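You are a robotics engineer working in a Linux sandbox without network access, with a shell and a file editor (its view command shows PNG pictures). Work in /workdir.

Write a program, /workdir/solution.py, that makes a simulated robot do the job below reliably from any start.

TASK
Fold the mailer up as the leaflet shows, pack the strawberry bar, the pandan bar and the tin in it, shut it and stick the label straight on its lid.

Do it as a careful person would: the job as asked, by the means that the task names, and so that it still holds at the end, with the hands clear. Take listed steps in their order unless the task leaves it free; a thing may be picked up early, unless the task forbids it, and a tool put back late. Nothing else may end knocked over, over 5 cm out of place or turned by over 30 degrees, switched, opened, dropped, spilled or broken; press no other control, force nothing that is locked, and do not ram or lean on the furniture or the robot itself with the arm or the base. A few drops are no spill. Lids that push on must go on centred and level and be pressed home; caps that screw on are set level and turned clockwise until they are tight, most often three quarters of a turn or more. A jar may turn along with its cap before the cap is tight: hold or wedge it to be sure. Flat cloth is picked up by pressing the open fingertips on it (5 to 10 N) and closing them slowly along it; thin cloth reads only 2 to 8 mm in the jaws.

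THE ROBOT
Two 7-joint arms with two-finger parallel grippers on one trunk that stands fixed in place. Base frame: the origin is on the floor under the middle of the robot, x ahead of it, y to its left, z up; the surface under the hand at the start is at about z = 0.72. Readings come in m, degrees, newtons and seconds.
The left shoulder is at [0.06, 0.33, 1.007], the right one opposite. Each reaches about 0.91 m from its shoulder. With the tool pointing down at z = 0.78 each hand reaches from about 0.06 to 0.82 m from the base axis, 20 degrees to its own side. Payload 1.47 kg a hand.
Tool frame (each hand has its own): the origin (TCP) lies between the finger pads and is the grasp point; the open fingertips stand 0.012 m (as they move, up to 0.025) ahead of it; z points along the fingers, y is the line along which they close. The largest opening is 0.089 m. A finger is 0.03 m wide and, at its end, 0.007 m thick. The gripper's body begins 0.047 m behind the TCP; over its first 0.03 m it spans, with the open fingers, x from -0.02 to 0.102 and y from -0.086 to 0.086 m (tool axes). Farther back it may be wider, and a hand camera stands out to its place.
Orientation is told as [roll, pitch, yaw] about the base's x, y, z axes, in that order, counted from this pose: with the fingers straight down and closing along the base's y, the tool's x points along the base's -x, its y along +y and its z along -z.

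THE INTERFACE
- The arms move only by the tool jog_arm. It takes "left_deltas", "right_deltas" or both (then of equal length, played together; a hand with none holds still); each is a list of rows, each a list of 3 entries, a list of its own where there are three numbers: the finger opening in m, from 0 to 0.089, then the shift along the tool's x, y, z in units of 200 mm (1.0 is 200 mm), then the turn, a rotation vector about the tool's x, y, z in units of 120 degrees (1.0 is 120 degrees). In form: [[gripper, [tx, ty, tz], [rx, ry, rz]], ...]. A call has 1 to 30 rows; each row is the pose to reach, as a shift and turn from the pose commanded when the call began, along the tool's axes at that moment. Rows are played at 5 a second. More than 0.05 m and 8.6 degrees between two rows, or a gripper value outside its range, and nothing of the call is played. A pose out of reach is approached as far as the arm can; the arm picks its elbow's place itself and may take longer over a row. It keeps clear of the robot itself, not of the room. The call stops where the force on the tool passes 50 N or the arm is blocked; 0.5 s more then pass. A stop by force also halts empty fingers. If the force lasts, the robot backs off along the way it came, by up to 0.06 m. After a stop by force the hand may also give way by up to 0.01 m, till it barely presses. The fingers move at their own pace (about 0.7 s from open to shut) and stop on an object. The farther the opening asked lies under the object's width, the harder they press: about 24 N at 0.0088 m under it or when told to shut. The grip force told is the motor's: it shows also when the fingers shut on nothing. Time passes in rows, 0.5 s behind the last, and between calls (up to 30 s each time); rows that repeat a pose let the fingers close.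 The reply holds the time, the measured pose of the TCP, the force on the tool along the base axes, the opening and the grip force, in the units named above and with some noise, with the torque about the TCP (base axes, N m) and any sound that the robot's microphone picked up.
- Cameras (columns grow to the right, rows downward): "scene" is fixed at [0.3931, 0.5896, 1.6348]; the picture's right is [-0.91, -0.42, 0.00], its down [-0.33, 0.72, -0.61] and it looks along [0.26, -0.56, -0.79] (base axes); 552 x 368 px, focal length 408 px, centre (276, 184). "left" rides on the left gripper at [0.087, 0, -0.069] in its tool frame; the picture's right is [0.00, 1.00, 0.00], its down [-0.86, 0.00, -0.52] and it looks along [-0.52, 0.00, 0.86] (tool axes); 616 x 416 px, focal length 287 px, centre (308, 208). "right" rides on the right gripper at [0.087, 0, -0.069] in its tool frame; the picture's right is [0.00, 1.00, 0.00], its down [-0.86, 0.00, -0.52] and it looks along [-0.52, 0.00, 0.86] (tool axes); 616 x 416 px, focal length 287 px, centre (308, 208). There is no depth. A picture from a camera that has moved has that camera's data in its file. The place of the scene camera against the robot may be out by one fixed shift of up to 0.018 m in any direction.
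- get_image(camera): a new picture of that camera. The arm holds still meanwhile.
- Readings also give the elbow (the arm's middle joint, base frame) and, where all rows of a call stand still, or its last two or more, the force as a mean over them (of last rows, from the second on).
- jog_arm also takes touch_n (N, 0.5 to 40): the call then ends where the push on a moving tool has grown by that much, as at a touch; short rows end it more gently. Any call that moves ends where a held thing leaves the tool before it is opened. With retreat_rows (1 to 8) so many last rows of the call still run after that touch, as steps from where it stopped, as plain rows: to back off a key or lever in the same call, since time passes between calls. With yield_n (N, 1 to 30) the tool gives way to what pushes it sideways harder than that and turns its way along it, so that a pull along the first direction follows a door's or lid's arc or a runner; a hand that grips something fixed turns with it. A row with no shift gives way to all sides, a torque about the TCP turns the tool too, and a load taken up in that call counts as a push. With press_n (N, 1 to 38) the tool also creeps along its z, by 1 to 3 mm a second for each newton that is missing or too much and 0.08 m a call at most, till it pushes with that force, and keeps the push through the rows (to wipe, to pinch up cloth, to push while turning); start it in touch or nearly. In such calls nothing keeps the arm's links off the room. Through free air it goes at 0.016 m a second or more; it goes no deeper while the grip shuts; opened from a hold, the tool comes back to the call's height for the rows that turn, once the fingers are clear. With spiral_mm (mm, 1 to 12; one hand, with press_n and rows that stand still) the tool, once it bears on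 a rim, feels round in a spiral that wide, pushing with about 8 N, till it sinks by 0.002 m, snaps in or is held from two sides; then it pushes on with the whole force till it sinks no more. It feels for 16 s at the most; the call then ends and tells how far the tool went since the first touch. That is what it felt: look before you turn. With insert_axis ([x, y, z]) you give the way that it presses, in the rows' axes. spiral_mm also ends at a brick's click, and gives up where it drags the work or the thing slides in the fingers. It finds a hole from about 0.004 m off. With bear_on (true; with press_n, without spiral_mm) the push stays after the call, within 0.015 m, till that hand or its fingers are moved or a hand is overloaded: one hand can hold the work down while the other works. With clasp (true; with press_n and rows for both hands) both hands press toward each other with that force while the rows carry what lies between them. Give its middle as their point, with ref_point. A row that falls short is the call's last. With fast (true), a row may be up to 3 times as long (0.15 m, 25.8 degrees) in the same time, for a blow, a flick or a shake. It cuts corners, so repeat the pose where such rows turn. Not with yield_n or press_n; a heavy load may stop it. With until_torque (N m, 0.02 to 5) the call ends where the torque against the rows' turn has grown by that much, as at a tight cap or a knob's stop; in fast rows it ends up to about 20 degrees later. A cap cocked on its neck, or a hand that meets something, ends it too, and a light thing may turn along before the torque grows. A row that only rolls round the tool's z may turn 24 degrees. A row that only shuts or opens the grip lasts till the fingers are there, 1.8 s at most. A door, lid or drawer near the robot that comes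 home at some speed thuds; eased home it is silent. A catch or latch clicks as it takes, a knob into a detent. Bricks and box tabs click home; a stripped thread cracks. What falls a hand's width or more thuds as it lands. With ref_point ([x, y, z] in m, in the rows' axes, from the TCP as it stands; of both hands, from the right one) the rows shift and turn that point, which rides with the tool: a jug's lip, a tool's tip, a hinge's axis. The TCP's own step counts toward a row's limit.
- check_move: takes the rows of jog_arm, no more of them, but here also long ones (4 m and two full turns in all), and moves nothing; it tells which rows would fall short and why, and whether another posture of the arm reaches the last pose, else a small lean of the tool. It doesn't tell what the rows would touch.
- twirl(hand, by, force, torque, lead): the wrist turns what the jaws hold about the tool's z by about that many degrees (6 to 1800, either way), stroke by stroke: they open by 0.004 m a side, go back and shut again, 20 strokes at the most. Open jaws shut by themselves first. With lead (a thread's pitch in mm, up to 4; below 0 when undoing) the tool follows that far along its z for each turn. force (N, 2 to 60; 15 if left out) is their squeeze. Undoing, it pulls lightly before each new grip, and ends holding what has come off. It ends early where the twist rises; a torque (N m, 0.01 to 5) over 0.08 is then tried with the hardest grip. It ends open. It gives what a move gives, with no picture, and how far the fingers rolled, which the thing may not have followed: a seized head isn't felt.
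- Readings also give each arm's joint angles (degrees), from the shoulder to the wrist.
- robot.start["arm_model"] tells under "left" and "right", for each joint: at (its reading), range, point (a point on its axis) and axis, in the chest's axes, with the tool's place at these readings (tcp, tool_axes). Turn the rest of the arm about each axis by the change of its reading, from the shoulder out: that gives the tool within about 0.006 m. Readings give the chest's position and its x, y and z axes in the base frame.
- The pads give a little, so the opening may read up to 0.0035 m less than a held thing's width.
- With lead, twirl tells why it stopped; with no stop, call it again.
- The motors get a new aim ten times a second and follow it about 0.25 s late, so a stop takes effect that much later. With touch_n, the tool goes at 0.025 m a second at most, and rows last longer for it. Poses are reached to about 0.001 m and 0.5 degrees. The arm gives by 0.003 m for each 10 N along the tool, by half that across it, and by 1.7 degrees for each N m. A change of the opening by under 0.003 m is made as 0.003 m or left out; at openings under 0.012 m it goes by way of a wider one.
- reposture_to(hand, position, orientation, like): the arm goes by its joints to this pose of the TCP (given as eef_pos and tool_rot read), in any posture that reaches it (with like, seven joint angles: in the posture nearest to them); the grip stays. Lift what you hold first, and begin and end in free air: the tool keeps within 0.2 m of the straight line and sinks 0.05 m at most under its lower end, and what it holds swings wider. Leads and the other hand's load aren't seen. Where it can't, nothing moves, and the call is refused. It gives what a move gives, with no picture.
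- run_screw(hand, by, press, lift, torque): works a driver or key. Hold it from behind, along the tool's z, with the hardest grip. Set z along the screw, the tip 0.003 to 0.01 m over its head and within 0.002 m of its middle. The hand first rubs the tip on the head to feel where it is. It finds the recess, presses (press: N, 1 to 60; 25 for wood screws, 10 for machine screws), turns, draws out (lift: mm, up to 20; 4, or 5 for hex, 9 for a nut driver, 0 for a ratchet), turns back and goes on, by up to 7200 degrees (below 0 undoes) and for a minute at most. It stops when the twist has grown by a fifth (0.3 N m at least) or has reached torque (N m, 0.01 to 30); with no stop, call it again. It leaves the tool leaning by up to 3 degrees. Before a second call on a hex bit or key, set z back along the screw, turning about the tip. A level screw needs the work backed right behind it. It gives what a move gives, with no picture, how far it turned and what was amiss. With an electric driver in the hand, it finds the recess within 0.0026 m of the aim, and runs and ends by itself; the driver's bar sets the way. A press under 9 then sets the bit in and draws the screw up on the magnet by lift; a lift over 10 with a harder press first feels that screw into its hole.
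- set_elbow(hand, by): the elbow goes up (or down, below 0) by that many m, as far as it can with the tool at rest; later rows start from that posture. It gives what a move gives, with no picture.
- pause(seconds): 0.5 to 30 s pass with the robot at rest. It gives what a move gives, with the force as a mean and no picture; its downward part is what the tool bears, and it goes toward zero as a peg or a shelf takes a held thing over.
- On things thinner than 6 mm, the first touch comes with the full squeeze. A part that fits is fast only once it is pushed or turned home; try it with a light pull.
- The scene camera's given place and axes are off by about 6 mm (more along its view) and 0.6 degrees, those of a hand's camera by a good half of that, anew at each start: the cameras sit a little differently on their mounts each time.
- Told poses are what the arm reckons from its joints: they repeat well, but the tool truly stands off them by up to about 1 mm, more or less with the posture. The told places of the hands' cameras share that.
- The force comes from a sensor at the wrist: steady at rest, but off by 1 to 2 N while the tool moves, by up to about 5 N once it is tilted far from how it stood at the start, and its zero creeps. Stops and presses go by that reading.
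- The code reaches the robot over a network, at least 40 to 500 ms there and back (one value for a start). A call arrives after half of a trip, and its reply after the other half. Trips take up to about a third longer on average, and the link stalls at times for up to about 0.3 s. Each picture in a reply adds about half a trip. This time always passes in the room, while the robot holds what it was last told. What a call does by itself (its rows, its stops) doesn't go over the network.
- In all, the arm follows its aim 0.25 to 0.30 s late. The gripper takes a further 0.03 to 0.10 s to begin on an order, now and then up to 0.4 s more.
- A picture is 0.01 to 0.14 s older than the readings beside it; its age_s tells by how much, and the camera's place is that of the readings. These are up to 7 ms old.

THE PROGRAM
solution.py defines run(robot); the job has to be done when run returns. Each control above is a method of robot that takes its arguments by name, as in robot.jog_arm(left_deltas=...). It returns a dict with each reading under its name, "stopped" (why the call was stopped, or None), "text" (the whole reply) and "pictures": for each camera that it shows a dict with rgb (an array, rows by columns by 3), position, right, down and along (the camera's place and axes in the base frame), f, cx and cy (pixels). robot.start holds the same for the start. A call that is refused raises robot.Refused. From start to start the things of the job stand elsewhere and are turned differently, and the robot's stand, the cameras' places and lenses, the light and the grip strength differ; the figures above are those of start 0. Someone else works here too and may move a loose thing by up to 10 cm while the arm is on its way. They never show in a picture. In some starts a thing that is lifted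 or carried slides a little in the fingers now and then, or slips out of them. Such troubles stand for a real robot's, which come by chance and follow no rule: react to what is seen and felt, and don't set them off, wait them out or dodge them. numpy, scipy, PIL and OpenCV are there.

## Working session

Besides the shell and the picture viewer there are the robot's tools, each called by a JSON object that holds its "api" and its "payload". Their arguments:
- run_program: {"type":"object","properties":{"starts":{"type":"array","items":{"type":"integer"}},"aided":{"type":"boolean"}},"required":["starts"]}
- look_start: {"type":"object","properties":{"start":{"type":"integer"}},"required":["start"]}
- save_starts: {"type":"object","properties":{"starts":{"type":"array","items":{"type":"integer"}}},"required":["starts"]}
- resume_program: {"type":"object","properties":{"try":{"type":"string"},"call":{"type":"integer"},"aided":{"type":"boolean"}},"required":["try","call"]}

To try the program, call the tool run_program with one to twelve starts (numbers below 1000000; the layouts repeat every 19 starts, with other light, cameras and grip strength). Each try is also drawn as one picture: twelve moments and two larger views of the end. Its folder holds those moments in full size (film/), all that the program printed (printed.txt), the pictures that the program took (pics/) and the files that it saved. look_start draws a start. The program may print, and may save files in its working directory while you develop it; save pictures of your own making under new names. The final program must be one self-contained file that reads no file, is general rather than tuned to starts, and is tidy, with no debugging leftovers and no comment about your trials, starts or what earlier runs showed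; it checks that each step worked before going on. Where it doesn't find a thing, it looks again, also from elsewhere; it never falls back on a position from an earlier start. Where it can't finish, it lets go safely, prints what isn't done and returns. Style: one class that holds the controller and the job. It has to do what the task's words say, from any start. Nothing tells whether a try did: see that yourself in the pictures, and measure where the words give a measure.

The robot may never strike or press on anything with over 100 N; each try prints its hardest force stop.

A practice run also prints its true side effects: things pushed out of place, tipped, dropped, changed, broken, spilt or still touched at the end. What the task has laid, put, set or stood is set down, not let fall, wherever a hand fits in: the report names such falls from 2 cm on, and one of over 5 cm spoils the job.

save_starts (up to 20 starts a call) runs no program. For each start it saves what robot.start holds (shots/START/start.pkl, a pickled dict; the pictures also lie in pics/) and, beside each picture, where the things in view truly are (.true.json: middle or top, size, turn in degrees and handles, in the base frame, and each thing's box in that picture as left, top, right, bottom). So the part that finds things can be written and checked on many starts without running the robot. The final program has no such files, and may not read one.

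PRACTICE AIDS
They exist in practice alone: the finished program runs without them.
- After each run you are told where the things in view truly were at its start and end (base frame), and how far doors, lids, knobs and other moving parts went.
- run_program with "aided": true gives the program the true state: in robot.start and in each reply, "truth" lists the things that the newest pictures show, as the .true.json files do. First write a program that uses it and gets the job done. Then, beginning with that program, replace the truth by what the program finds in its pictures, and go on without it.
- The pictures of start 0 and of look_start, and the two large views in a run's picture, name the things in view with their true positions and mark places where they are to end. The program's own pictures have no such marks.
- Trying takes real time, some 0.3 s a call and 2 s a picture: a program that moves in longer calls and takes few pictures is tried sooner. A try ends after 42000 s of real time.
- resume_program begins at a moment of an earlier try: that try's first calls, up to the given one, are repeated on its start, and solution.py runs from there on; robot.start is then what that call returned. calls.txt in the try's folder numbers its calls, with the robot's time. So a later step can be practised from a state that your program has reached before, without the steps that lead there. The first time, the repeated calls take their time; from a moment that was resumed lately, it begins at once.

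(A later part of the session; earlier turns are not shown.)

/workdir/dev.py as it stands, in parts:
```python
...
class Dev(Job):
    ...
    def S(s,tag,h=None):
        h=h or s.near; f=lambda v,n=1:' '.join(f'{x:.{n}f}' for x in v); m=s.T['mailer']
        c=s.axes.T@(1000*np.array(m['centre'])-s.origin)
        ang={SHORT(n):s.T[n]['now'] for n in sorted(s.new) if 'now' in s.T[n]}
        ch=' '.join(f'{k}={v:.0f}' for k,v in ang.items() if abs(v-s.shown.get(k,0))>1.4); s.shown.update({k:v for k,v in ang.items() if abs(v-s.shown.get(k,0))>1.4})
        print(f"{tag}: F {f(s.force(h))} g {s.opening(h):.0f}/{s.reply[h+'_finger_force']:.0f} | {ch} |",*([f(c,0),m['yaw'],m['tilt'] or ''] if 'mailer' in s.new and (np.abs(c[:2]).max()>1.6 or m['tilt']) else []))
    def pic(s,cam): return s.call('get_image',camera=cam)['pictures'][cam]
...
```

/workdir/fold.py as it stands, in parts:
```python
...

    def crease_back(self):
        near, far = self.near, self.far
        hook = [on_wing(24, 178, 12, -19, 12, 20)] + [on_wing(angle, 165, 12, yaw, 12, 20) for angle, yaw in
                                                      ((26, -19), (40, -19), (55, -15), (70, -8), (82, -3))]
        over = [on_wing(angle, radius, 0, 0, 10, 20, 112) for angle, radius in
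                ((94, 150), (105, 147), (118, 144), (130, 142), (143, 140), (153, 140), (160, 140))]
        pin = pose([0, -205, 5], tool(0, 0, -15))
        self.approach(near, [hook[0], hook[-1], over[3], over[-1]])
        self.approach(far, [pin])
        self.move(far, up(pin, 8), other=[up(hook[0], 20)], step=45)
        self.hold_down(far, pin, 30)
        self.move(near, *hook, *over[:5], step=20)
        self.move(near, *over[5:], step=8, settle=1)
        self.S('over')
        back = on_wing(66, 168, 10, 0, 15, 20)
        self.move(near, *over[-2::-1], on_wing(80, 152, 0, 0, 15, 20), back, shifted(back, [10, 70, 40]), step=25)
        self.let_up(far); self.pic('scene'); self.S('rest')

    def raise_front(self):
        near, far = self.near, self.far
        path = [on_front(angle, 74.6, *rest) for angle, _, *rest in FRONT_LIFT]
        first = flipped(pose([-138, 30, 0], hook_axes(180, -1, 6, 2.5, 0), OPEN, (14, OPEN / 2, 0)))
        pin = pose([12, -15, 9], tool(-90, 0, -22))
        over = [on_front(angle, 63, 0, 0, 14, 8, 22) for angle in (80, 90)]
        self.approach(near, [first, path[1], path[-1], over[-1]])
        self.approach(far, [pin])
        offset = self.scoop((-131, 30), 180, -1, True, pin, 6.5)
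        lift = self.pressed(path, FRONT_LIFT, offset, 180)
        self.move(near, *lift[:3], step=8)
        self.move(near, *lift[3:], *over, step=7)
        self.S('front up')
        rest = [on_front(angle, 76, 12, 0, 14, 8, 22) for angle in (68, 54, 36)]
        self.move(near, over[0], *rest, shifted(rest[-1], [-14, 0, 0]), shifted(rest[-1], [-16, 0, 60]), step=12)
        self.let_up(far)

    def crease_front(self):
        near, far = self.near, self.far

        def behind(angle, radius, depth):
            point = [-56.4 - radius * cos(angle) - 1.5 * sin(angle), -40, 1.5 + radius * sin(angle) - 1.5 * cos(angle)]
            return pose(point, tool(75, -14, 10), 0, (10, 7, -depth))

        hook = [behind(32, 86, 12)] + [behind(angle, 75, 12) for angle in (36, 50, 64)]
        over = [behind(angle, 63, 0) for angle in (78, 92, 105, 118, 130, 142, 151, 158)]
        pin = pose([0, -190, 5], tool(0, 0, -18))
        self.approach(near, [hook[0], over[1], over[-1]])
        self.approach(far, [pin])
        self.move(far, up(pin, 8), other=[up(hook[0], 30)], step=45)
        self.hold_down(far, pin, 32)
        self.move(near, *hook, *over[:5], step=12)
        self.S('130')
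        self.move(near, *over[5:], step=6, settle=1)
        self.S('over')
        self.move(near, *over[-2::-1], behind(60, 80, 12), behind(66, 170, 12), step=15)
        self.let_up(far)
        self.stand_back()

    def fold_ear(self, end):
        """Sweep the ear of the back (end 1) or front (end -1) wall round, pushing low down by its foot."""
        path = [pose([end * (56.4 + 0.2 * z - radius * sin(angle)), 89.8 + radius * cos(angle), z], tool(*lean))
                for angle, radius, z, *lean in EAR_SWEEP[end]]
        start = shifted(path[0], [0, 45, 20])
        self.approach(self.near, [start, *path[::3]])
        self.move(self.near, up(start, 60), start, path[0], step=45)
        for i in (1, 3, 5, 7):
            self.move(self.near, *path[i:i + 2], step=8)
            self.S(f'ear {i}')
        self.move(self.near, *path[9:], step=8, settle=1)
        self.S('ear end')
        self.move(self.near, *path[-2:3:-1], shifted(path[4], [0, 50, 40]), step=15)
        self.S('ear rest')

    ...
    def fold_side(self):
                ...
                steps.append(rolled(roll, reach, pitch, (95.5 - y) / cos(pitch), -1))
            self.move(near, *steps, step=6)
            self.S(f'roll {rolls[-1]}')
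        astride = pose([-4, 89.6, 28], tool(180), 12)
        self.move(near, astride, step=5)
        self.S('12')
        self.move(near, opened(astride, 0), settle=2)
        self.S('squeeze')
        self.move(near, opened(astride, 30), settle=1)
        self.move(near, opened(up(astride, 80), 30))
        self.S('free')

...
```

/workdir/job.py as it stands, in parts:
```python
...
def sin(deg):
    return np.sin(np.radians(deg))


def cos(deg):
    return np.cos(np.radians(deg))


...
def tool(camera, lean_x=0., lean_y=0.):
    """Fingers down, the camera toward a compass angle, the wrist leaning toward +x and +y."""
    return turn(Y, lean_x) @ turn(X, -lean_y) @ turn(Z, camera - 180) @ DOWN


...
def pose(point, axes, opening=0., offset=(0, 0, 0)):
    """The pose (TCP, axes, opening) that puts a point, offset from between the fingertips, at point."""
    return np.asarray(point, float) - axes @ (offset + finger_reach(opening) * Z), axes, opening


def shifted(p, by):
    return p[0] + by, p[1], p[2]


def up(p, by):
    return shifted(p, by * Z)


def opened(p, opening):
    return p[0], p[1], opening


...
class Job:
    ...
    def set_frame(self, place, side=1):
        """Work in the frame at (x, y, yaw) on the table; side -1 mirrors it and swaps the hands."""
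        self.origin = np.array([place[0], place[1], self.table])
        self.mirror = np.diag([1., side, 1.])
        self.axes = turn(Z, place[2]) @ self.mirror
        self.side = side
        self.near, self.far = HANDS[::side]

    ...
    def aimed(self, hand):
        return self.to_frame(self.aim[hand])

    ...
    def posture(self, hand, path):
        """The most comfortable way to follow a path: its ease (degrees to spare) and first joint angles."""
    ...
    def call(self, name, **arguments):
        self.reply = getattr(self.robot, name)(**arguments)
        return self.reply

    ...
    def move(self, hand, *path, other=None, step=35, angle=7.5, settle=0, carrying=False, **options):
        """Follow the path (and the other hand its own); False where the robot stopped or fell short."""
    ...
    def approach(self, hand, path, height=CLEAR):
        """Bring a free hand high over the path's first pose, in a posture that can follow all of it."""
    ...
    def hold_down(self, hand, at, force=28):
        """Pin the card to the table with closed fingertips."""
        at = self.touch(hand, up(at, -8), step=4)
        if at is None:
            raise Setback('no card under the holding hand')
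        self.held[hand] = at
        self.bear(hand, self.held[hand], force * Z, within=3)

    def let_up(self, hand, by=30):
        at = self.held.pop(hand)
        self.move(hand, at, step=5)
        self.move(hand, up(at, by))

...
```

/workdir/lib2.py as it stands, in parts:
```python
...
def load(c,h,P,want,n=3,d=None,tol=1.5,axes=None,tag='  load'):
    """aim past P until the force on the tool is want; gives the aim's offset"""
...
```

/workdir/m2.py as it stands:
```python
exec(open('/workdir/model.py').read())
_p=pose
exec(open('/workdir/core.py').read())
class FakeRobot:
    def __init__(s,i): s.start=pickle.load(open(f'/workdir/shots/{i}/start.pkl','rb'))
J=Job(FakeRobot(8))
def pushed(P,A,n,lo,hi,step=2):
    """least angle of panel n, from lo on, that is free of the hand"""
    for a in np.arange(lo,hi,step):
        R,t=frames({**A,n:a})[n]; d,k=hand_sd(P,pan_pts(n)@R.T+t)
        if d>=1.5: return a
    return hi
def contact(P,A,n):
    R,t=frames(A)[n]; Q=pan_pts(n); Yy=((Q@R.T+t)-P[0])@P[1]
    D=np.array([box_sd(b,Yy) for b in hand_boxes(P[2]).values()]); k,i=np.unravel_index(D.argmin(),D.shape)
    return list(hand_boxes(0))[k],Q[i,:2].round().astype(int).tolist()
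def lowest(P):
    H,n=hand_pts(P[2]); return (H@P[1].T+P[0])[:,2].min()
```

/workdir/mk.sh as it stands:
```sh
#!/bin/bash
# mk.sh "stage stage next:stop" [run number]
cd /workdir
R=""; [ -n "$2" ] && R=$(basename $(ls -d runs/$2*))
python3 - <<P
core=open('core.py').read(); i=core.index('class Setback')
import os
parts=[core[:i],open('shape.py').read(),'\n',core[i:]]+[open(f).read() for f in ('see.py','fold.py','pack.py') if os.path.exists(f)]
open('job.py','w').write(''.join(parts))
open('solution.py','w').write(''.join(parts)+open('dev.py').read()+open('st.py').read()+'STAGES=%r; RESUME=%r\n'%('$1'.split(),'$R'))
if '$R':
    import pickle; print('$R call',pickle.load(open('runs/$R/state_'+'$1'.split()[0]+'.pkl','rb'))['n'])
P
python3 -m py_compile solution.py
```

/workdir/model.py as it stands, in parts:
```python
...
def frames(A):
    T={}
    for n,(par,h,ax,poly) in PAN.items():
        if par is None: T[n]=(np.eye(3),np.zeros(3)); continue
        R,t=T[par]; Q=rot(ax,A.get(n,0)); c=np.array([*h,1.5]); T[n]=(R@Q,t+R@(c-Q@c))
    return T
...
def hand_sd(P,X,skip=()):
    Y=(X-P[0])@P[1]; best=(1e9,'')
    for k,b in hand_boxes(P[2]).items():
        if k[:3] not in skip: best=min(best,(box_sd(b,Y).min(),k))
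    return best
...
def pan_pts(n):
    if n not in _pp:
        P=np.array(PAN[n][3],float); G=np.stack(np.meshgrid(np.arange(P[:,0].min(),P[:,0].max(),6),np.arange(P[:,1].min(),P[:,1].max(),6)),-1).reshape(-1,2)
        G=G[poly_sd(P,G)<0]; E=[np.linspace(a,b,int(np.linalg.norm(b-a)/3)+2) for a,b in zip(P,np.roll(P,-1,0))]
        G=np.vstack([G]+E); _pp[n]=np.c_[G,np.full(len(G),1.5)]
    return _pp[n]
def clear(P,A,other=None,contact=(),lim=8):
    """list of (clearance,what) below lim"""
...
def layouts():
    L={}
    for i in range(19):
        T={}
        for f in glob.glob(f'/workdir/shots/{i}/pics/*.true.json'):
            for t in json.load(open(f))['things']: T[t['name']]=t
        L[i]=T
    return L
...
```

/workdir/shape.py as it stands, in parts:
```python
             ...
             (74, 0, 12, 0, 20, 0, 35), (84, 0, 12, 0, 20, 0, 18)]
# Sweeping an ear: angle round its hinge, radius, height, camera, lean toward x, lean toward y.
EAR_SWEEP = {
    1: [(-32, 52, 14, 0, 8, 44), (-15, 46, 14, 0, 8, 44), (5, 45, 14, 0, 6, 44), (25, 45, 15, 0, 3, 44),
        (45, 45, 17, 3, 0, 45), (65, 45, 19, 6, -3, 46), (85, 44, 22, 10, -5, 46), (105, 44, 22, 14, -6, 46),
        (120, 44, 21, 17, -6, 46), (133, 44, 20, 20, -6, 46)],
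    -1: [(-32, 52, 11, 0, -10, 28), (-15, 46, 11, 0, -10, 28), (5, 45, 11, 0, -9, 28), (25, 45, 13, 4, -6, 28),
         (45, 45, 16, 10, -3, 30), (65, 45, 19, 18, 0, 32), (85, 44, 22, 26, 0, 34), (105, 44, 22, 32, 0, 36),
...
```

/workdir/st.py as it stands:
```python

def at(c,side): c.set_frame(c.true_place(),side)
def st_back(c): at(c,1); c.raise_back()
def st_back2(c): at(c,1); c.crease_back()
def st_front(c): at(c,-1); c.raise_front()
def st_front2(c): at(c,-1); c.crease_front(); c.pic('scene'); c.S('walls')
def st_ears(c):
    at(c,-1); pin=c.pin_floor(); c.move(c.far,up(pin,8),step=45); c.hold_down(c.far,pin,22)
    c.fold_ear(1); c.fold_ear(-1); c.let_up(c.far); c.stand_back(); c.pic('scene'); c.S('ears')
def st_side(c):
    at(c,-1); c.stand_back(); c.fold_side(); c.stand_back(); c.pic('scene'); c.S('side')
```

View /workdir/runs/034_start8/film.png

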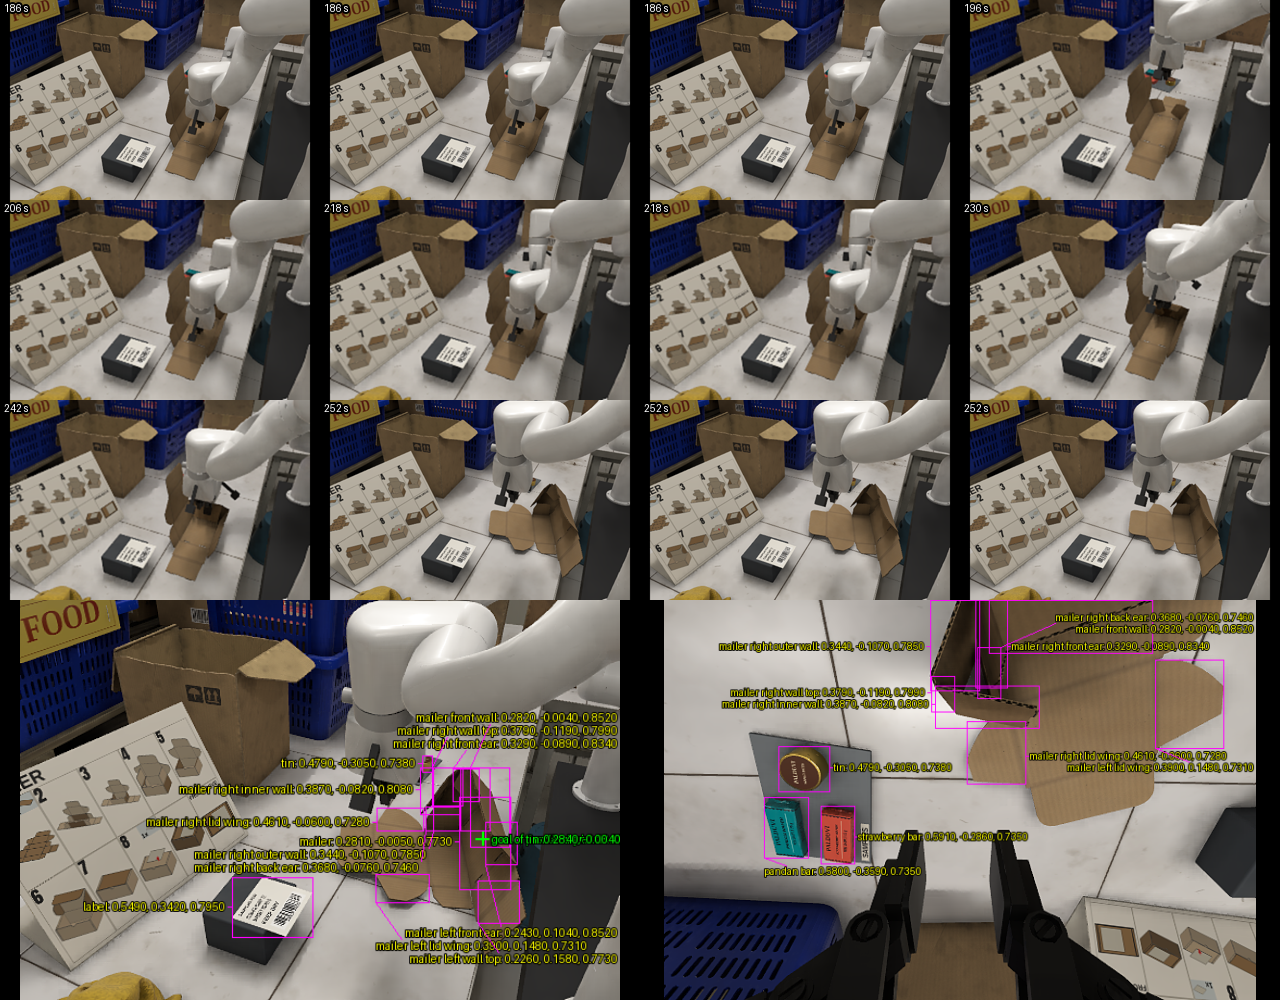

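```bash
cd /workdir && cat >> st.py <<'E'
def st_front2x(c):
    pass
def behind(angle, radius, depth):
    point = [-56.4 - radius * cos(angle) - 1.5 * sin(angle), -40, 1.5 + radius * sin(angle) - 1.5 * cos(angle)]
    return pose(point, tool(75, -14, 10), 0, (10, 7, -depth))
def st_front2(c):
    at(c,-1); near,far=c.near,c.far
    hook = [behind(32, 86, 12)] + [behind(angle, 75, 12) for angle in (36, 50, 64)]
    over = [behind(angle, 63, 0) for angle in (78, 92, 105, 118, 130, 142, 151, 158)]
    pin = pose([0, -190, 5], tool(0, 0, -18))
    c.approach(near, [hook[0], over[1], over[-1]]); c.approach(far, [pin])
    c.move(far, up(pin, 8), other=[up(hook[0], 30)], step=45); c.hold_down(far, pin, 32)
    c.move(near, *hook, *over[:5], step=12)
    def rel(tag):
        c.move(near,*over[-2::-1],behind(66,66,0),step=15,settle=1); c.S(tag); c.move(near,*over[:5],step=12)
    c.move(near,*over[5:],step=6,settle=1); c.S('over'); rel('rest1')
    c.move(near,*over[5:],step=6,settle=1); c.S('over'); rel('rest2')
    c.move(near,*over[5:],step=6,settle=1); c.S('over'); c.call('pause',seconds=30); c.pic('scene'); c.S('held'); rel('rest3')
    c.move(near,*over[5:],step=6,settle=1)
    for a in (164,170,176):
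        c.move(near,behind(a,63,0),step=3,settle=1); c.S(f'cmd {a}')
    rel('rest4')
E
./mk.sh "front2 next:stop" 031
```

```text
031_start8 call 59
```

{"api": "resume_program", "payload": {"try": "031_start8", "call": 59, "aided": true}}

```text
start 8: the program ran to its end; ended at 191 s after 27 calls; force stops 0; side effects: mailer front is still touched; mailer left inner is still touched; picture: runs/035_start8/film.png
truly, at the start (base frame, m): mailer middle [0.415, 0.062, 0.721], turned -90.0 degrees; strawberry bar middle [0.591, -0.286, 0.735], turned 170.0 degrees; mailer inside top [0.419, 0.062, 0.723], turned -90.0 degrees; pandan bar middle [0.58, -0.359, 0.735], turned 173.0 degrees; tin middle [0.479, -0.305, 0.738], turned 172.0 degrees; label middle [0.549, 0.342, 0.795], turned -88.0 degrees; mailer left back ear middle [0.508, 0.177, 0.721], turned to 0.0 degrees (shut 90.0, open 0.0); mailer left lid wing middle [0.601, 0.171, 0.721], turned to 0.0 degrees (shut 90.0, open 0.0); mailer back wall middle [0.509, 0.061, 0.721], turned to -0.0 degrees (shut 90.0, open 0.0); mailer left outer wall middle [0.415, 0.193, 0.721], turned to -0.0 degrees (shut 90.0, open 0.0); mailer left wall top middle [0.416, 0.234, 0.721], turned to 0.0 degrees (shut 90.0, open 0.0); mailer lid middle [0.601, 0.061, 0.721], turned to -0.0 degrees (shut 90.0, open 0.0); label feeder middle [0.586, 0.343, 0.757], turned -88.0 degrees; mailer left inner wall middle [0.416, 0.274, 0.721], turned to 0.0 degrees (shut 90.0, open 0.0); mailer left front ear middle [0.323, 0.178, 0.721], turned to -0.0 degrees (shut 90.0, open 0.0); mailer tuck flap middle [0.69, 0.06, 0.721], turned to -0.0 degrees (shut 90.0, open 0.0)
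truly, at the end (base frame, m): mailer middle [0.418, 0.062, 0.722], turned -89.0 degrees; strawberry bar middle [0.591, -0.286, 0.735], turned 170.0 degrees; mailer inside top [0.422, 0.062, 0.723], turned -89.0 degrees; pandan bar middle [0.58, -0.359, 0.735], turned 173.0 degrees; tin middle [0.479, -0.305, 0.738], turned 172.0 degrees; label middle [0.549, 0.342, 0.795], turned -88.0 degrees; mailer left inner wall middle [0.413, 0.274, 0.721], turned to 0.5 degrees (shut 90.0, open 0.0); mailer left wall top middle [0.414, 0.234, 0.721], turned to -0.4 degrees (shut 90.0, open 0.0); mailer front wall middle [0.383, 0.061, 0.751], turned to 126.4 degrees (shut 90.0, open 0.0); mailer left outer wall middle [0.415, 0.193, 0.722], turned to 0.0 degrees (shut 90.0, open 0.0); mailer left front ear middle [0.368, 0.171, 0.76], turned to -37.1 degrees (shut 90.0, open 0.0); mailer left back ear middle [0.484, 0.179, 0.756], turned to -0.9 degrees (shut 90.0, open 0.0); mailer back wall middle [0.486, 0.064, 0.757], turned to 72.0 degrees (shut 90.0, open 0.0); mailer lid middle [0.504, 0.064, 0.847], turned to 10.8 degrees (shut 90.0, open 0.0); mailer left lid wing middle [0.499, 0.174, 0.847], turned to 6.8 degrees (shut 90.0, open 0.0); mailer right front ear middle [0.373, -0.049, 0.76], turned to -37.1 degrees (shut 90.0, open 0.0)
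truly, parts that move: mailer left back ear turns from 90 (shut) to 0 (open) degrees: 0 at the start, -0.9 to 0 on the way, -0.9 at the end; mailer left lid wing turns from 90 (shut) to 0 (open) degrees: 0 at the start, 0 to 6.9 on the way, 6.8 at the end; mailer back wall turns from 90 (shut) to 0 (open) degrees: -0 at the start, -0 to 73.2 on the way, 72 at the end; mailer left outer wall turns from 90 (shut) to 0 (open) degrees: -0 at the start, -0 to 0.1 on the way, 0 at the end; mailer left wall top turns from 90 (shut) to 0 (open) degrees: 0 at the start, -0.5 to 0 on the way, -0.4 at the end; mailer lid turns from 90 (shut) to 0 (open) degrees: -0 at the start, -0 to 11 on the way, 10.8 at the end; mailer left inner wall turns from 90 (shut) to 0 (open) degrees: 0 at the start, 0 to 0.5 on the way, 0.5 at the end; mailer left front ear turns from 90 (shut) to 0 (open) degrees: -0 at the start, -77.4 to 0.2 on the way, -37.1 at the end
== front2 @59 t=108
  ease right 8 [ 74  -8  -7 127 -13  48 149]
over: F -11.5 7.6 20.2 g 0/20 | front=145 Lfe=-14 Rfe=-14 | 3 -1 1 -89.0 
rest1: F 0.3 0.1 -0.2 g 0/21 | front=76 Lfe=-4 Rfe=-4 | 3 -1 2 -89.0 
over: F -12.0 7.2 19.6 g 0/22 | front=146 Lfe=-17 Rfe=-17 | 4 -1 1 -89.0 
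rest2: F 0.1 0.1 -0.1 g 0/21 | front=81 Lfe=-6 Rfe=-6 | 4 -1 2 -89.0 
over: F -11.5 7.9 18.6 g 0/22 | front=146 Lfe=-18 Rfe=-18 | 5 -1 1 -89.0 
held: F -3.4 2.1 7.3 g 0/20 | front=153 Lfe=-45 Rfe=-45 | 5 -1 1 -89.0 
rest3: F 0.1 0.1 0.0 g 0/21 | front=91 Lfe=-24 Rfe=-24 | 5 -1 2 -89.0 
cmd 164: F -9.6 6.5 16.6 g 0/22 | front=153 Lfe=-43 Rfe=-43 | 5 -1 1 -89.0 
cmd 170: F -8.7 6.9 18.0 g 0/22 | front=160 Lfe=-65 Rfe=-65 | 5 -1 1 -89.0 
cmd 176: F -12.0 10.4 25.4 g 0/22 | front=163 Lfe=-77 Rfe=-77 | 5 -1 1 -89.0 
rest4: F 0.1 0.3 -0.1 g 0/21 | front=95 Lfe=-37 Rfe=-37 | 5 -1 2 -89.0 
== next @86 t=191
```

```bash
cd /workdir && python3 - <<'E'
s=open('st.py').read()
i=s.index("    c.move(near, *hook, *over[:5], step=12)\n    def rel")
s=s[:i]+'''    c.move(near, *hook, step=12)
    for a,T in ((100,(0.5,5,15,30,60)),(125,(0.5,5,15,30))):
        for t in T:
            c.move(near,*[behind(b,63,0) for b in range(70,a,15)],behind(a,63,0),step=15)
            for k in range(int(np.ceil(t/30))): c.call('pause',seconds=min(t,30))
            c.move(near,c.aimed(near)); c.S(f'{a} held {t}')
            c.move(near,*[behind(b,63,0) for b in range(a-10,45,-15)],step=15,settle=1); c.S('   rest')
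    c.call('pause',seconds=30); c.move(near,c.aimed(near)); c.S('30 s later')
'''
open('st.py','w').write(s)
E
./mk.sh "front2 next:stop" 031
```

```text
031_start8 call 59
```

{"api": "resume_program", "payload": {"try": "031_start8", "call": 59, "aided": true}}

```text
start 8: the program ran to its end; ended at 366 s after 49 calls; force stops 0; side effects: mailer left inner is still touched; picture: runs/036_start8/film.png
truly, at the start (base frame, m): mailer middle [0.415, 0.062, 0.721], turned -90.0 degrees; strawberry bar middle [0.591, -0.286, 0.735], turned 170.0 degrees; mailer inside top [0.419, 0.062, 0.723], turned -90.0 degrees; pandan bar middle [0.58, -0.359, 0.735], turned 173.0 degrees; tin middle [0.479, -0.305, 0.738], turned 172.0 degrees; label middle [0.549, 0.342, 0.795], turned -88.0 degrees; mailer left back ear middle [0.508, 0.177, 0.721], turned to 0.0 degrees (shut 90.0, open 0.0); mailer left lid wing middle [0.601, 0.171, 0.721], turned to 0.0 degrees (shut 90.0, open 0.0); mailer back wall middle [0.509, 0.061, 0.721], turned to -0.0 degrees (shut 90.0, open 0.0); mailer left outer wall middle [0.415, 0.193, 0.721], turned to -0.0 degrees (shut 90.0, open 0.0); mailer left wall top middle [0.416, 0.234, 0.721], turned to 0.0 degrees (shut 90.0, open 0.0); mailer lid middle [0.601, 0.061, 0.721], turned to -0.0 degrees (shut 90.0, open 0.0); label feeder middle [0.586, 0.343, 0.757], turned -88.0 degrees; mailer left inner wall middle [0.416, 0.274, 0.721], turned to 0.0 degrees (shut 90.0, open 0.0); mailer left front ear middle [0.323, 0.178, 0.721], turned to -0.0 degrees (shut 90.0, open 0.0); mailer tuck flap middle [0.69, 0.06, 0.721], turned to -0.0 degrees (shut 90.0, open 0.0)
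truly, at the end (base frame, m): mailer middle [0.414, 0.061, 0.722], turned -90.0 degrees; strawberry bar middle [0.591, -0.286, 0.735], turned 170.0 degrees; mailer inside top [0.418, 0.061, 0.723], turned -90.0 degrees; pandan bar middle [0.58, -0.359, 0.735], turned 173.0 degrees; tin middle [0.479, -0.305, 0.738], turned 172.0 degrees; label middle [0.549, 0.342, 0.795], turned -88.0 degrees; mailer left inner wall middle [0.413, 0.273, 0.721], turned to 0.5 degrees (shut 90.0, open 0.0); mailer left wall top middle [0.413, 0.233, 0.721], turned to -0.4 degrees (shut 90.0, open 0.0); mailer front wall middle [0.346, 0.061, 0.757], turned to 72.6 degrees (shut 90.0, open 0.0); mailer left outer wall middle [0.413, 0.192, 0.722], turned to 0.0 degrees (shut 90.0, open 0.0); mailer left front ear middle [0.346, 0.176, 0.756], turned to 0.2 degrees (shut 90.0, open 0.0); mailer left back ear middle [0.481, 0.177, 0.756], turned to -0.9 degrees (shut 90.0, open 0.0); mailer right front ear middle [0.347, -0.054, 0.756], turned to 0.3 degrees (shut 90.0, open 0.0); mailer back wall middle [0.481, 0.062, 0.758], turned to 73.0 degrees (shut 90.0, open 0.0); label feeder middle [0.586, 0.343, 0.757], turned -88.0 degrees; mailer lid middle [0.498, 0.062, 0.848], turned to 10.9 degrees (shut 90.0, open 0.0)
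truly, parts that move: mailer left back ear turns from 90 (shut) to 0 (open) degrees: 0 at the start, -0.9 to 0 on the way, -0.9 at the end; mailer left lid wing turns from 90 (shut) to 0 (open) degrees: 0 at the start, 0 to 6.9 on the way, 6.8 at the end; mailer back wall turns from 90 (shut) to 0 (open) degrees: -0 at the start, -0 to 73.2 on the way, 73 at the end; mailer left outer wall turns from 90 (shut) to 0 (open) degrees: -0 at the start, -2.4 to 0.1 on the way, 0 at the end; mailer left wall top turns from 90 (shut) to 0 (open) degrees: 0 at the start, -0.4 to 0.8 on the way, -0.4 at the end; mailer lid turns from 90 (shut) to 0 (open) degrees: -0 at the start, -0 to 11 on the way, 10.9 at the end; mailer left inner wall turns from 90 (shut) to 0 (open) degrees: 0 at the start, 0 to 0.9 on the way, 0.5 at the end; mailer left front ear turns from 90 (shut) to 0 (open) degrees: -0 at the start, -0 to 0.2 on the way, 0.2 at the end
== front2 @59 t=108
  ease right 8 [ 74  -8  -6 126 -13  48 149]
100 held 0.5: F -1.9 0.7 -0.8 g 0/21 | front=100 Lo=-2 | 0 0 3 -90.0 1
   rest: F -0.3 -0.1 -0.2 g 0/20 | front=66 Lo=0 |
100 held 5: F -1.6 0.6 -0.8 g 0/21 | front=100 |
   rest: F -0.2 0.2 -0.4 g 0/21 | front=66 |
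100 held 15: F -1.6 0.5 -0.6 g 0/21 | front=99 |
   rest: F -0.4 -0.3 -0.2 g 0/21 | front=66 |
100 held 30: F -1.6 0.6 -0.4 g 0/21 | front=100 |
   rest: F -0.6 0.5 -0.2 g 0/20 | front=66 |
100 held 60: F -1.7 0.3 -0.4 g 0/20 | front=99 |
   rest: F -0.4 0.7 -0.1 g 0/21 | front=66 |
125 held 0.5: F -2.2 -0.9 0.2 g 0/21 | front=124 |
   rest: F 0.2 0.5 0.2 g 0/21 | front=67 |
125 held 5: F -1.5 -0.7 1.3 g 0/20 | front=123 |
   rest: F 0.2 0.4 0.0 g 0/21 | front=72 |
125 held 15: F -1.0 0.7 1.8 g 0/21 | front=123 |
   rest: F 0.3 0.4 0.1 g 0/20 | front=72 |
125 held 30: F -1.5 0.2 0.6 g 0/20 | front=123 |
   rest: F 0.2 0.5 0.0 g 0/21 | front=73 |
30 s later: F 0.1 0.4 0.1 g 0/20 |  |
== next @108 t=366
```

```bash
cd /workdir && cat > t2.py <<'E'
exec(open('m2.py').read())
def behind(angle, radius, depth, along, lx, ly):
    point = [56.4 + radius * cos(angle) + 1.5 * sin(angle), along, 1.5 + radius * sin(angle) - 1.5 * cos(angle)]
    return pose(point, tool(0, lx, ly), 0, (-15, 0, -depth))
T=[(26,180,14,120,12,24),(28,164,14,120,12,24),(42,164,14,120,12,24),(56,164,14,120,12,24),(70,164,14,120,10,24),(84,164,14,120,10,24),(98,146,0,116,8,24),(112,142,0,108,6,22),(124,136,0,92,4,18),(128,115,0,66,4,12),(126,88,0,50,4,8),(124,63,0,40,4,6),(135,62,0,40,4,6),(147,62,0,40,4,6),(158,62,0,40,4,6)]
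H=pose([0,-205,5],tool(0,0,-15))
for t in T:
    P=behind(*t); lid=16 if t[1]>80 else 9; A=dict(lid=lid,Lw=8)
    def free(a):
        F=frames({**A,'back':a}); return min(hand_sd(P,pan_pts(n)@F[n][0].T+F[n][1])[0] for n in('back','lid','Lw','tuck','Lbe'))
    a=t[0]-25
    while free(a)>1.5 and a<t[0]+15: a+=1
    while free(a)<1.5: a+=1
    A['back']=a; print(t,a,[c for c in clear(P,A,H,(),12)])
path=[behind(*t) for t in T]
L=layouts()
for i,Tt in L.items():
    m=Tt['mailer']; J.set_frame((*(1000*np.array(m['centre'][:2])),(m['yaw']+180)%180-90)); print(i,round(J.posture('left',[up(path[0],200)]+path[::2])[0]),end='; ')
E
python3 t2.py
```

```text
(26, 180, 14, 120, 12, 24) 41 []
(28, 164, 14, 120, 12, 24) 20 [(1, 'fin+/Lw')]
(42, 164, 14, 120, 12, 24) 34 [(2, 'fin+/Lw'), (12, 'knu+/tuck')]
(56, 164, 14, 120, 12, 24) 47 [(1, 'fin+/Lw'), (12, 'knu+/tuck')]
(70, 164, 14, 120, 10, 24) 61 [(2, 'fin+/Lw'), (12, 'knu+/tuck')]
(84, 164, 14, 120, 10, 24) 75 [(1, 'tip+/Lw')]
(98, 146, 0, 116, 8, 24) 89 [(2, 'tip+/Lw')]
(112, 142, 0, 108, 6, 22) 103 [(0, 'tip-/Lw')]
(124, 136, 0, 92, 4, 18) 117 [(2, 'tip-/Lw'), (4, 'tip+/lid')]
(128, 115, 0, 66, 4, 12) 123 [(1, 'tip-/lid'), (7, 'fin-/Lw')]
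(126, 88, 0, 50, 4, 8) 125 [(1, 'tip-/lid'), (8, 'tip-/back')]
(124, 63, 0, 40, 4, 6) 123 [(0, 'tip+/back'), (5, 'fin-/lid')]
(135, 62, 0, 40, 4, 6) 135 [(1, 'tip-/back'), (9, 'fin-/lid')]
(147, 62, 0, 40, 4, 6) 147 [(1, 'tip-/back'), (10, 'tip+/lid')]
(158, 62, 0, 40, 4, 6) 158 [(0, 'tip-/back'), (11, 'tip+/lid')]
0 38; 1 35; 2 -99; 3 20; 4 25; 5 27; 6 27; 7 -99; 8 35; 9 33; 10 -99; 11 33; 12 25; 13 15; 14 -99; 15 16; 16 -99; 17 -99; 18 29; 
```

```bash
cd /workdir && python3 - <<'E'
s=open('fold.py').read()
a=s.index("    def crease_back(self):"); b=s.index("    def raise_front(self):")
s=s[:a]+'''    def crease_back(self):
        near, far = self.near, self.far

        def behind(angle, radius, depth, along, *lean):
            point = [56.4 + radius * cos(angle) + 1.5 * sin(angle), along, 1.5 + radius * sin(angle) - 1.5 * cos(angle)]
            return pose(point, tool(0, *lean), 0, (-15, 0, -depth))

        path = [behind(*step) for step in BACK_CREASE]
        pin = pose([0, -205, 5], tool(0, 0, -15))
        self.approach(near, [path[0], path[5], path[8], path[-1]])
        self.approach(far, [pin])
        self.move(far, up(pin, 8), other=[up(path[0], 70)], step=45)
        self.hold_down(far, pin, 32)
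        self.move(near, *path[:9], step=20)
        self.S('wing')
        self.move(near, *path[9:12], step=12)
        self.S('wall')
        self.overbend(lambda angle: behind(angle, 62, 0, 40, 4, 6), 135)
        self.move(near, path[11], behind(108, 62, 0, 55, 8, 12), behind(98, 62, 0, 75, 18, 22), behind(84, 62, 0, 90, 22, 30),
                  step=12)
        self.S('back rest')
        self.move(near, behind(76, 75, 0, 110, 22, 30), behind(76, 110, 0, 180, 15, 24), step=25)
        self.let_up(far); self.pic('scene'); self.S('rest')

    def overbend(self, at, start):
        """Press a wall far over and give the crease time to set."""
        self.move(self.near, at(start), at(146), at(155), step=6, settle=10)
        self.S('155')
        self.move(self.near, at(161), step=3, settle=10)
        self.S('161')
        self.move(self.near, at(166), step=3, settle=18)
        self.S('166')
        self.move(self.near, at(150), at(start), step=8)

'''+s[b:]
s=s.replace('''(78, 92, 105, 118, 130, 142, 151, 158)]''','''(78, 92, 105, 118, 130, 158)]''')
s=s.replace('''        self.move(near, *over[5:], step=6, settle=1)
        self.S('over')
        self.move(near, *over[-2::-1], behind(60, 80, 12)''','''        self.overbend(lambda angle: behind(angle, 63, 0), 135)
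        self.move(near, *over[-2::-1], behind(60, 80, 12)''')
s=s.replace("56.4 + 0.2 * z","56.4 + 0.1 * z")
s=s.replace('''        self.move(near, opened(astride, 30), settle=1)
        self.move(near, opened(up(astride, 80), 30))
''','''        print(self.reply['text'])
        self.move(near, opened(astride, 30), settle=1)
        self.S('open')
        self.move(near, opened(astride, 80), settle=1)
        self.move(near, opened(up(astride, 80), 80))
''')
open('fold.py','w').write(s)
s=open('shape.py').read()
s=s.replace("# Sweeping an ear","""# Bending the back wall over: fold angle, radius, fingertip past that, y, lean toward x, lean toward y.
BACK_CREASE = [(26, 180, 14, 120, 12, 24), (28, 164, 14, 120, 12, 24), (42, 164, 14, 120, 12, 24),
               (56, 164, 14, 120, 12, 24), (70, 164, 14, 120, 10, 24), (84, 164, 14, 120, 10, 24),
               (98, 146, 0, 116, 8, 24), (112, 142, 0, 108, 6, 22), (124, 136, 0, 92, 4, 18),
               (128, 115, 0, 66, 4, 12), (126, 88, 0, 50, 4, 8), (124, 63, 0, 40, 4, 6), (160, 62, 0, 40, 4, 6)]
# Sweeping an ear""")
s=s.replace("1: [(-32, 52, 14, 0, 8, 44), (-15, 46, 14, 0, 8, 44), (5, 45,","1: [(-68, 50, 14, 0, 12, 44), (-30, 46, 14, 0, 8, 44), (0, 45,")
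s=s.replace("-1: [(-32, 52, 11, 0, -10, 28), (-15, 46, 11, 0, -10, 28), (5, 45,","-1: [(-70, 54, 11, 0, -12, 28), (-30, 46, 11, 0, -10, 28), (0, 45,")
open('shape.py','w').write(s)
s=open('st.py').read()
open('st.py','w').write(s[:s.index('def st_front2x')])
E
cat >> t2.py <<'E'
print()
for t in [(108, 62, 0, 55, 8, 12),(98, 62, 0, 75, 18, 22),(84, 62, 0, 90, 22, 30),(76, 75, 0, 110, 22, 30),(76, 110, 0, 180, 15, 24)]:
  for w in (max(t[0],88),max(t[0],95)):
    print(t,w,clear(behind(*t),dict(back=w,lid=9,Lw=7,Lbe=-35),H,(),8))
E
python3 t2.py | tail -10
```

```text
(108, 62, 0, 55, 8, 12) 108 [(0, 'tip-/back'), (5, 'fin+/lid')]
(108, 62, 0, 55, 8, 12) 108 [(0, 'tip-/back'), (5, 'fin+/lid')]
(98, 62, 0, 75, 18, 22) 98 [(0, 'tip-/back'), (1, 'fin-/Lbe'), (5, 'fin+/lid'), (6, 'fin-/Lw')]
(98, 62, 0, 75, 18, 22) 98 [(0, 'tip-/back'), (1, 'fin-/Lbe'), (5, 'fin+/lid'), (6, 'fin-/Lw')]
(84, 62, 0, 90, 22, 30) 88 [(-4, 'fin-/Lbe'), (4, 'tip-/back')]
(84, 62, 0, 90, 22, 30) 95 [(1, 'fin-/Lbe')]
(76, 75, 0, 110, 22, 30) 88 [(-1, 'tip-/Lbe')]
(76, 75, 0, 110, 22, 30) 95 [(3, 'tip-/Lbe')]
(76, 110, 0, 180, 15, 24) 88 []
(76, 110, 0, 180, 15, 24) 95 []
```

```bash
cd /workdir && python3 - <<'E'
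s=open('fold.py').read()
a=s.index("        self.move(near, path[11], behind(108"); b=s.index("        self.let_up(far); self.pic('scene'); self.S('rest')")
s=s[:a]+'''        free = behind(84, 150, 0, 118, 10, 24)
        self.move(near, *path[11:5:-1], free, shifted(free, [15, 70, 40]), step=20)
'''+s[b:]
open('fold.py','w').write(s)
E
./mk.sh "back2 front front2 ears side next:stop" 029
```

```text
029_start8 call 22
```

{"api": "resume_program", "payload": {"try": "029_start8", "call": 22, "aided": true}}

```text
start 8: the program crashed; ended at 127 s after 49 calls; force stops 0; side effects: mailer lid is still touched; picture: runs/037_start8/film.png
truly, at the start (base frame, m): mailer middle [0.415, 0.062, 0.721], turned -90.0 degrees; strawberry bar middle [0.591, -0.286, 0.735], turned 170.0 degrees; mailer inside top [0.419, 0.062, 0.723], turned -90.0 degrees; pandan bar middle [0.58, -0.359, 0.735], turned 173.0 degrees; tin middle [0.479, -0.305, 0.738], turned 172.0 degrees; label middle [0.549, 0.342, 0.795], turned -88.0 degrees; mailer left back ear middle [0.508, 0.177, 0.721], turned to 0.0 degrees (shut 90.0, open 0.0); mailer left lid wing middle [0.601, 0.171, 0.721], turned to 0.0 degrees (shut 90.0, open 0.0); mailer back wall middle [0.509, 0.061, 0.721], turned to -0.0 degrees (shut 90.0, open 0.0); mailer left outer wall middle [0.415, 0.193, 0.721], turned to -0.0 degrees (shut 90.0, open 0.0); mailer left wall top middle [0.416, 0.234, 0.721], turned to 0.0 degrees (shut 90.0, open 0.0); mailer lid middle [0.601, 0.061, 0.721], turned to -0.0 degrees (shut 90.0, open 0.0); label feeder middle [0.586, 0.343, 0.757], turned -88.0 degrees; mailer left inner wall middle [0.416, 0.274, 0.721], turned to 0.0 degrees (shut 90.0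, open 0.0); mailer left front ear middle [0.323, 0.178, 0.721], turned to -0.0 degrees (shut 90.0, open 0.0); mailer tuck flap middle [0.69, 0.06, 0.721], turned to -0.0 degrees (shut 90.0, open 0.0)
truly, at the end (base frame, m): mailer middle [0.537, 0.088, 0.722], turned -74.0 degrees; strawberry bar middle [0.591, -0.286, 0.735], turned 170.0 degrees; mailer inside top [0.541, 0.089, 0.724], turned -74.0 degrees; label middle [0.549, 0.342, 0.795], turned -88.0 degrees; mailer tuck flap middle [0.4, 0.049, 0.783], turned to -45.6 degrees (shut 90.0, open 0.0); mailer lid middle [0.476, 0.07, 0.76], turned to 31.3 degrees (shut 90.0, open 0.0); mailer front wall middle [0.447, 0.062, 0.722], turned to 1.0 degrees (shut 90.0, open 0.0); mailer left lid wing middle [0.447, 0.176, 0.76], turned to 1.2 degrees (shut 90.0, open 0.0); mailer left front ear middle [0.416, 0.173, 0.722], turned to 0.1 degrees (shut 90.0, open 0.0); mailer back wall middle [0.56, 0.094, 0.742], turned to 148.8 degrees (shut 90.0, open 0.0); mailer right lid wing middle [0.507, -0.035, 0.76], turned to -0.0 degrees (shut 90.0, open 0.0); mailer right front ear middle [0.479, -0.049, 0.722], turned to 0.4 degrees (shut 90.0, open 0.0); mailer left outer wall middle [0.501, 0.214, 0.723], turned to 0.3 degrees (shut 90.0, open 0.0); mailer left back ear middle [0.54, 0.201, 0.757], turned to -43.1 degrees (shut 90.0, open 0.0); mailer left wall top middle [0.49, 0.253, 0.723], turned to 0.0 degrees (shut 90.0, open 0.0); mailer right back ear middle [0.599, -0.007, 0.757], turned to -43.1 degrees (shut 90.0, open 0.0)
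truly, parts that move: mailer left back ear turns from 90 (shut) to 0 (open) degrees: 0 at the start, -72.7 to 0 on the way, -43.1 at the end; mailer left lid wing turns from 90 (shut) to 0 (open) degrees: 0 at the start, 0 to 3.5 on the way, 1.2 at the end; mailer back wall turns from 90 (shut) to 0 (open) degrees: -0 at the start, -0 to 160.9 on the way, 148.8 at the end; mailer left outer wall turns from 90 (shut) to 0 (open) degrees: -0 at the start, -0 to 0.4 on the way, 0.3 at the end; mailer left wall top turns from 90 (shut) to 0 (open) degrees: 0 at the start, 0 to 0 on the way, 0 at the end; mailer lid turns from 90 (shut) to 0 (open) degrees: -0 at the start, -0 to 45.6 on the way, 31.3 at the end; mailer left inner wall turns from 90 (shut) to 0 (open) degrees: 0 at the start, 0 to 0 on the way, -0 at the end; mailer left front ear turns from 90 (shut) to 0 (open) degrees: -0 at the start, -0 to 0.1 on the way, 0.1 at the end
== back2 @22 t=40
wing: F 1.3 0.6 0.0 g 0/22 | lid=5 |
wall: F 1.2 0.5 1.0 g 0/23 | back=126 Lw=1 lid=1 | 2 -1 2 -91.0 
155: F 3.7 3.9 14.5 g 0/22 | back=147 Lbe=-22 Rbe=-22 | 2 -1 1 -91.0 
161: F 2.3 4.8 17.0 g 0/22 | back=152 Lbe=-39 Rbe=-39 | 2 -1 1 -91.0 
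166: F 1.9 3.0 10.5 g 0/22 | back=161 Lbe=-73 Rbe=-73 | 2 -1 1 -91.0 
rest: F -0.1 0.3 -0.2 g 0/22 | Lbe=-37 Rbe=-37 | 2 -1 1 -91.0 
== front @41 t=82
  ease right 14 [ 56  -9  -2 124  -3  65 152]
rise 8.0 n=11: F -6.5 -2.7 6.5 g 88/0 | back=153 Lbe=-52 lid=43 tuck=-75 | 119 -29 1 -74.0 
edge [14.3 -0.   9.8]: F -6.5 -2.7 6.5 g 88/0 |  | 119 -29 1 -74.0 
scooped: F -3.5 4.9 5.2 g 89/0 | tuck=-81 | 119 -29 1 -74.0 
front up: F 0.1 0.1 -0.2 g 22/0 | Lbe=-54 tuck=-46 | 119 -29 1 -74.0 
== front2 @69 t=125
Traceback (most recent call last):
  File "solution.py", line 638, in run
    if a[-1]=='stop' or globals()['st_'+a[0]](c) is False: break
                        ~~~~~~~~~~~~~~~~~~~~~^^^
  File "solution.py", line 646, in st_front2
    def st_front2(c): at(c,-1); c.crease_front(); c.pic('scene'); c.S('walls')
                                ~~~~~~~~~~~~~~^^
  File "solution.py", line 501, in crease_front
    self.approach(near, [hook[0], over[1], over[-1]])
    ~~~~~~~~~~~~~^^^^^^^^^^^^^^^^^^^^^^^^^^^^^^^^^^^^
  File "solution.py", line 612, in approach
    e=Job.approach(s,h,path,*a,**k)
  File "solution.py", line 342, in approach
    self.call('reposture_to', hand=hand, position=(place / 1000).tolist(), like=angles.tolist(),
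    ~~~~~~~~~^^^^^^^^^^^^^^^^^^^^^^^^^^^^^^^^^^^^^^^^^^^^^^^^^^^^^^^^^^^^^^^^^^^^^^^^^^^^^^^^^^^
  File "solution.py", line 600, in call
    o=getattr(s.robot,name)(**kw); s.n+=1
Refused: it found no way there; nothing moved
```

```bash
cd /workdir && python3 - <<'E'
import pickle,numpy as np
L=pickle.load(open('runs/037_start8/log.pkl','rb'))
for o in L:
    if 36<=o['n']<=50:
        T={t['name']:t for t in o.get('truth') or []}
        print(o['n'],o['name'],np.round(np.array(o.get('left_eef_pos',[0]))*1000),np.round(np.array(o.get('right_eef_pos',[0]))*1000),o.get('left_contact_force'),{k[7:]:round(v['now']) for k,v in T.items() if k[7:] in('back wall','lid','tuck flap')},T.get('mailer',{}).get('centre'))
E
```

```text
36 jog_arm [429. 103. 766.] [ 413. -152.  746.] [1.9, 3.0, 10.5] {'back wall': 161, 'lid': 1} [0.415, 0.06, 0.721]
37 jog_arm [444. 104. 790.] [ 413. -152.  746.] [0.1, -0.4, 0.6] {'back wall': 136, 'lid': 1} [0.415, 0.06, 0.722]
38 jog_arm [520. 259. 930.] [ 413. -152.  746.] [0.0, 0.4, -0.2] {} [0.415, 0.06, 0.722]
39 jog_arm [520. 259. 930.] [ 413. -150.  747.] [-0.1, 0.4, -0.2] {} [0.415, 0.06, 0.722]
40 jog_arm [520. 259. 930.] [ 412. -151.  778.] [-0.1, 0.3, -0.2] {'tuck flap': 0} [0.415, 0.06, 0.721]
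41 get_image [0] [0] None {'tuck flap': 0} [0.415, 0.06, 0.721]
42 jog_arm [520. 259. 930.] [ 413. -150.  990.] [-0.1, 0.3, -0.1] {'tuck flap': 0, 'lid': 1} [0.415, 0.06, 0.721]
43 reposture_to [520. 259. 930.] [318.  13. 990.] [-0.1, 0.4, -0.1] {'tuck flap': 0, 'lid': 1, 'back wall': 96} [0.415, 0.06, 0.721]
44 jog_arm [520. 259. 990.] [318.  13. 990.] [0.1, 0.6, -0.4] {'tuck flap': 0, 'lid': 1, 'back wall': 96} [0.415, 0.06, 0.721]
45 reposture_to [427.  84. 990.] [318.  13. 990.] [0.1, 0.6, -0.1] {'tuck flap': 0, 'lid': 1, 'back wall': 102} [0.415, 0.06, 0.721]
46 jog_arm [428.  84. 761.] [318.  13. 744.] [0.4, 0.7, 2.1] {'lid': 46, 'tuck flap': -56, 'back wall': 150} [0.533, 0.086, 0.725]
47 jog_arm [427.  84. 760.] [318.  13. 744.] [0.3, 0.7, 1.8] {'tuck flap': -54, 'lid': 45, 'back wall': 151} [0.534, 0.087, 0.724]
48 jog_arm [427.  84. 759.] [318.  13. 744.] [0.1, 0.6, 2.0] {'tuck flap': -52, 'lid': 45, 'back wall': 152} [0.534, 0.087, 0.722]
49 jog_arm [426.  85. 758.] [318.  13. 744.] [4.0, -2.8, 27.1] {'tuck flap': -52, 'lid': 44, 'back wall': 152} [0.534, 0.087, 0.721]
50 jog_arm [426.  84. 758.] [318.  13. 744.] [2.2, -1.8, 32.2] {'tuck flap': -52, 'lid': 44, 'back wall': 153} [0.534, 0.087, 0.721]
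```

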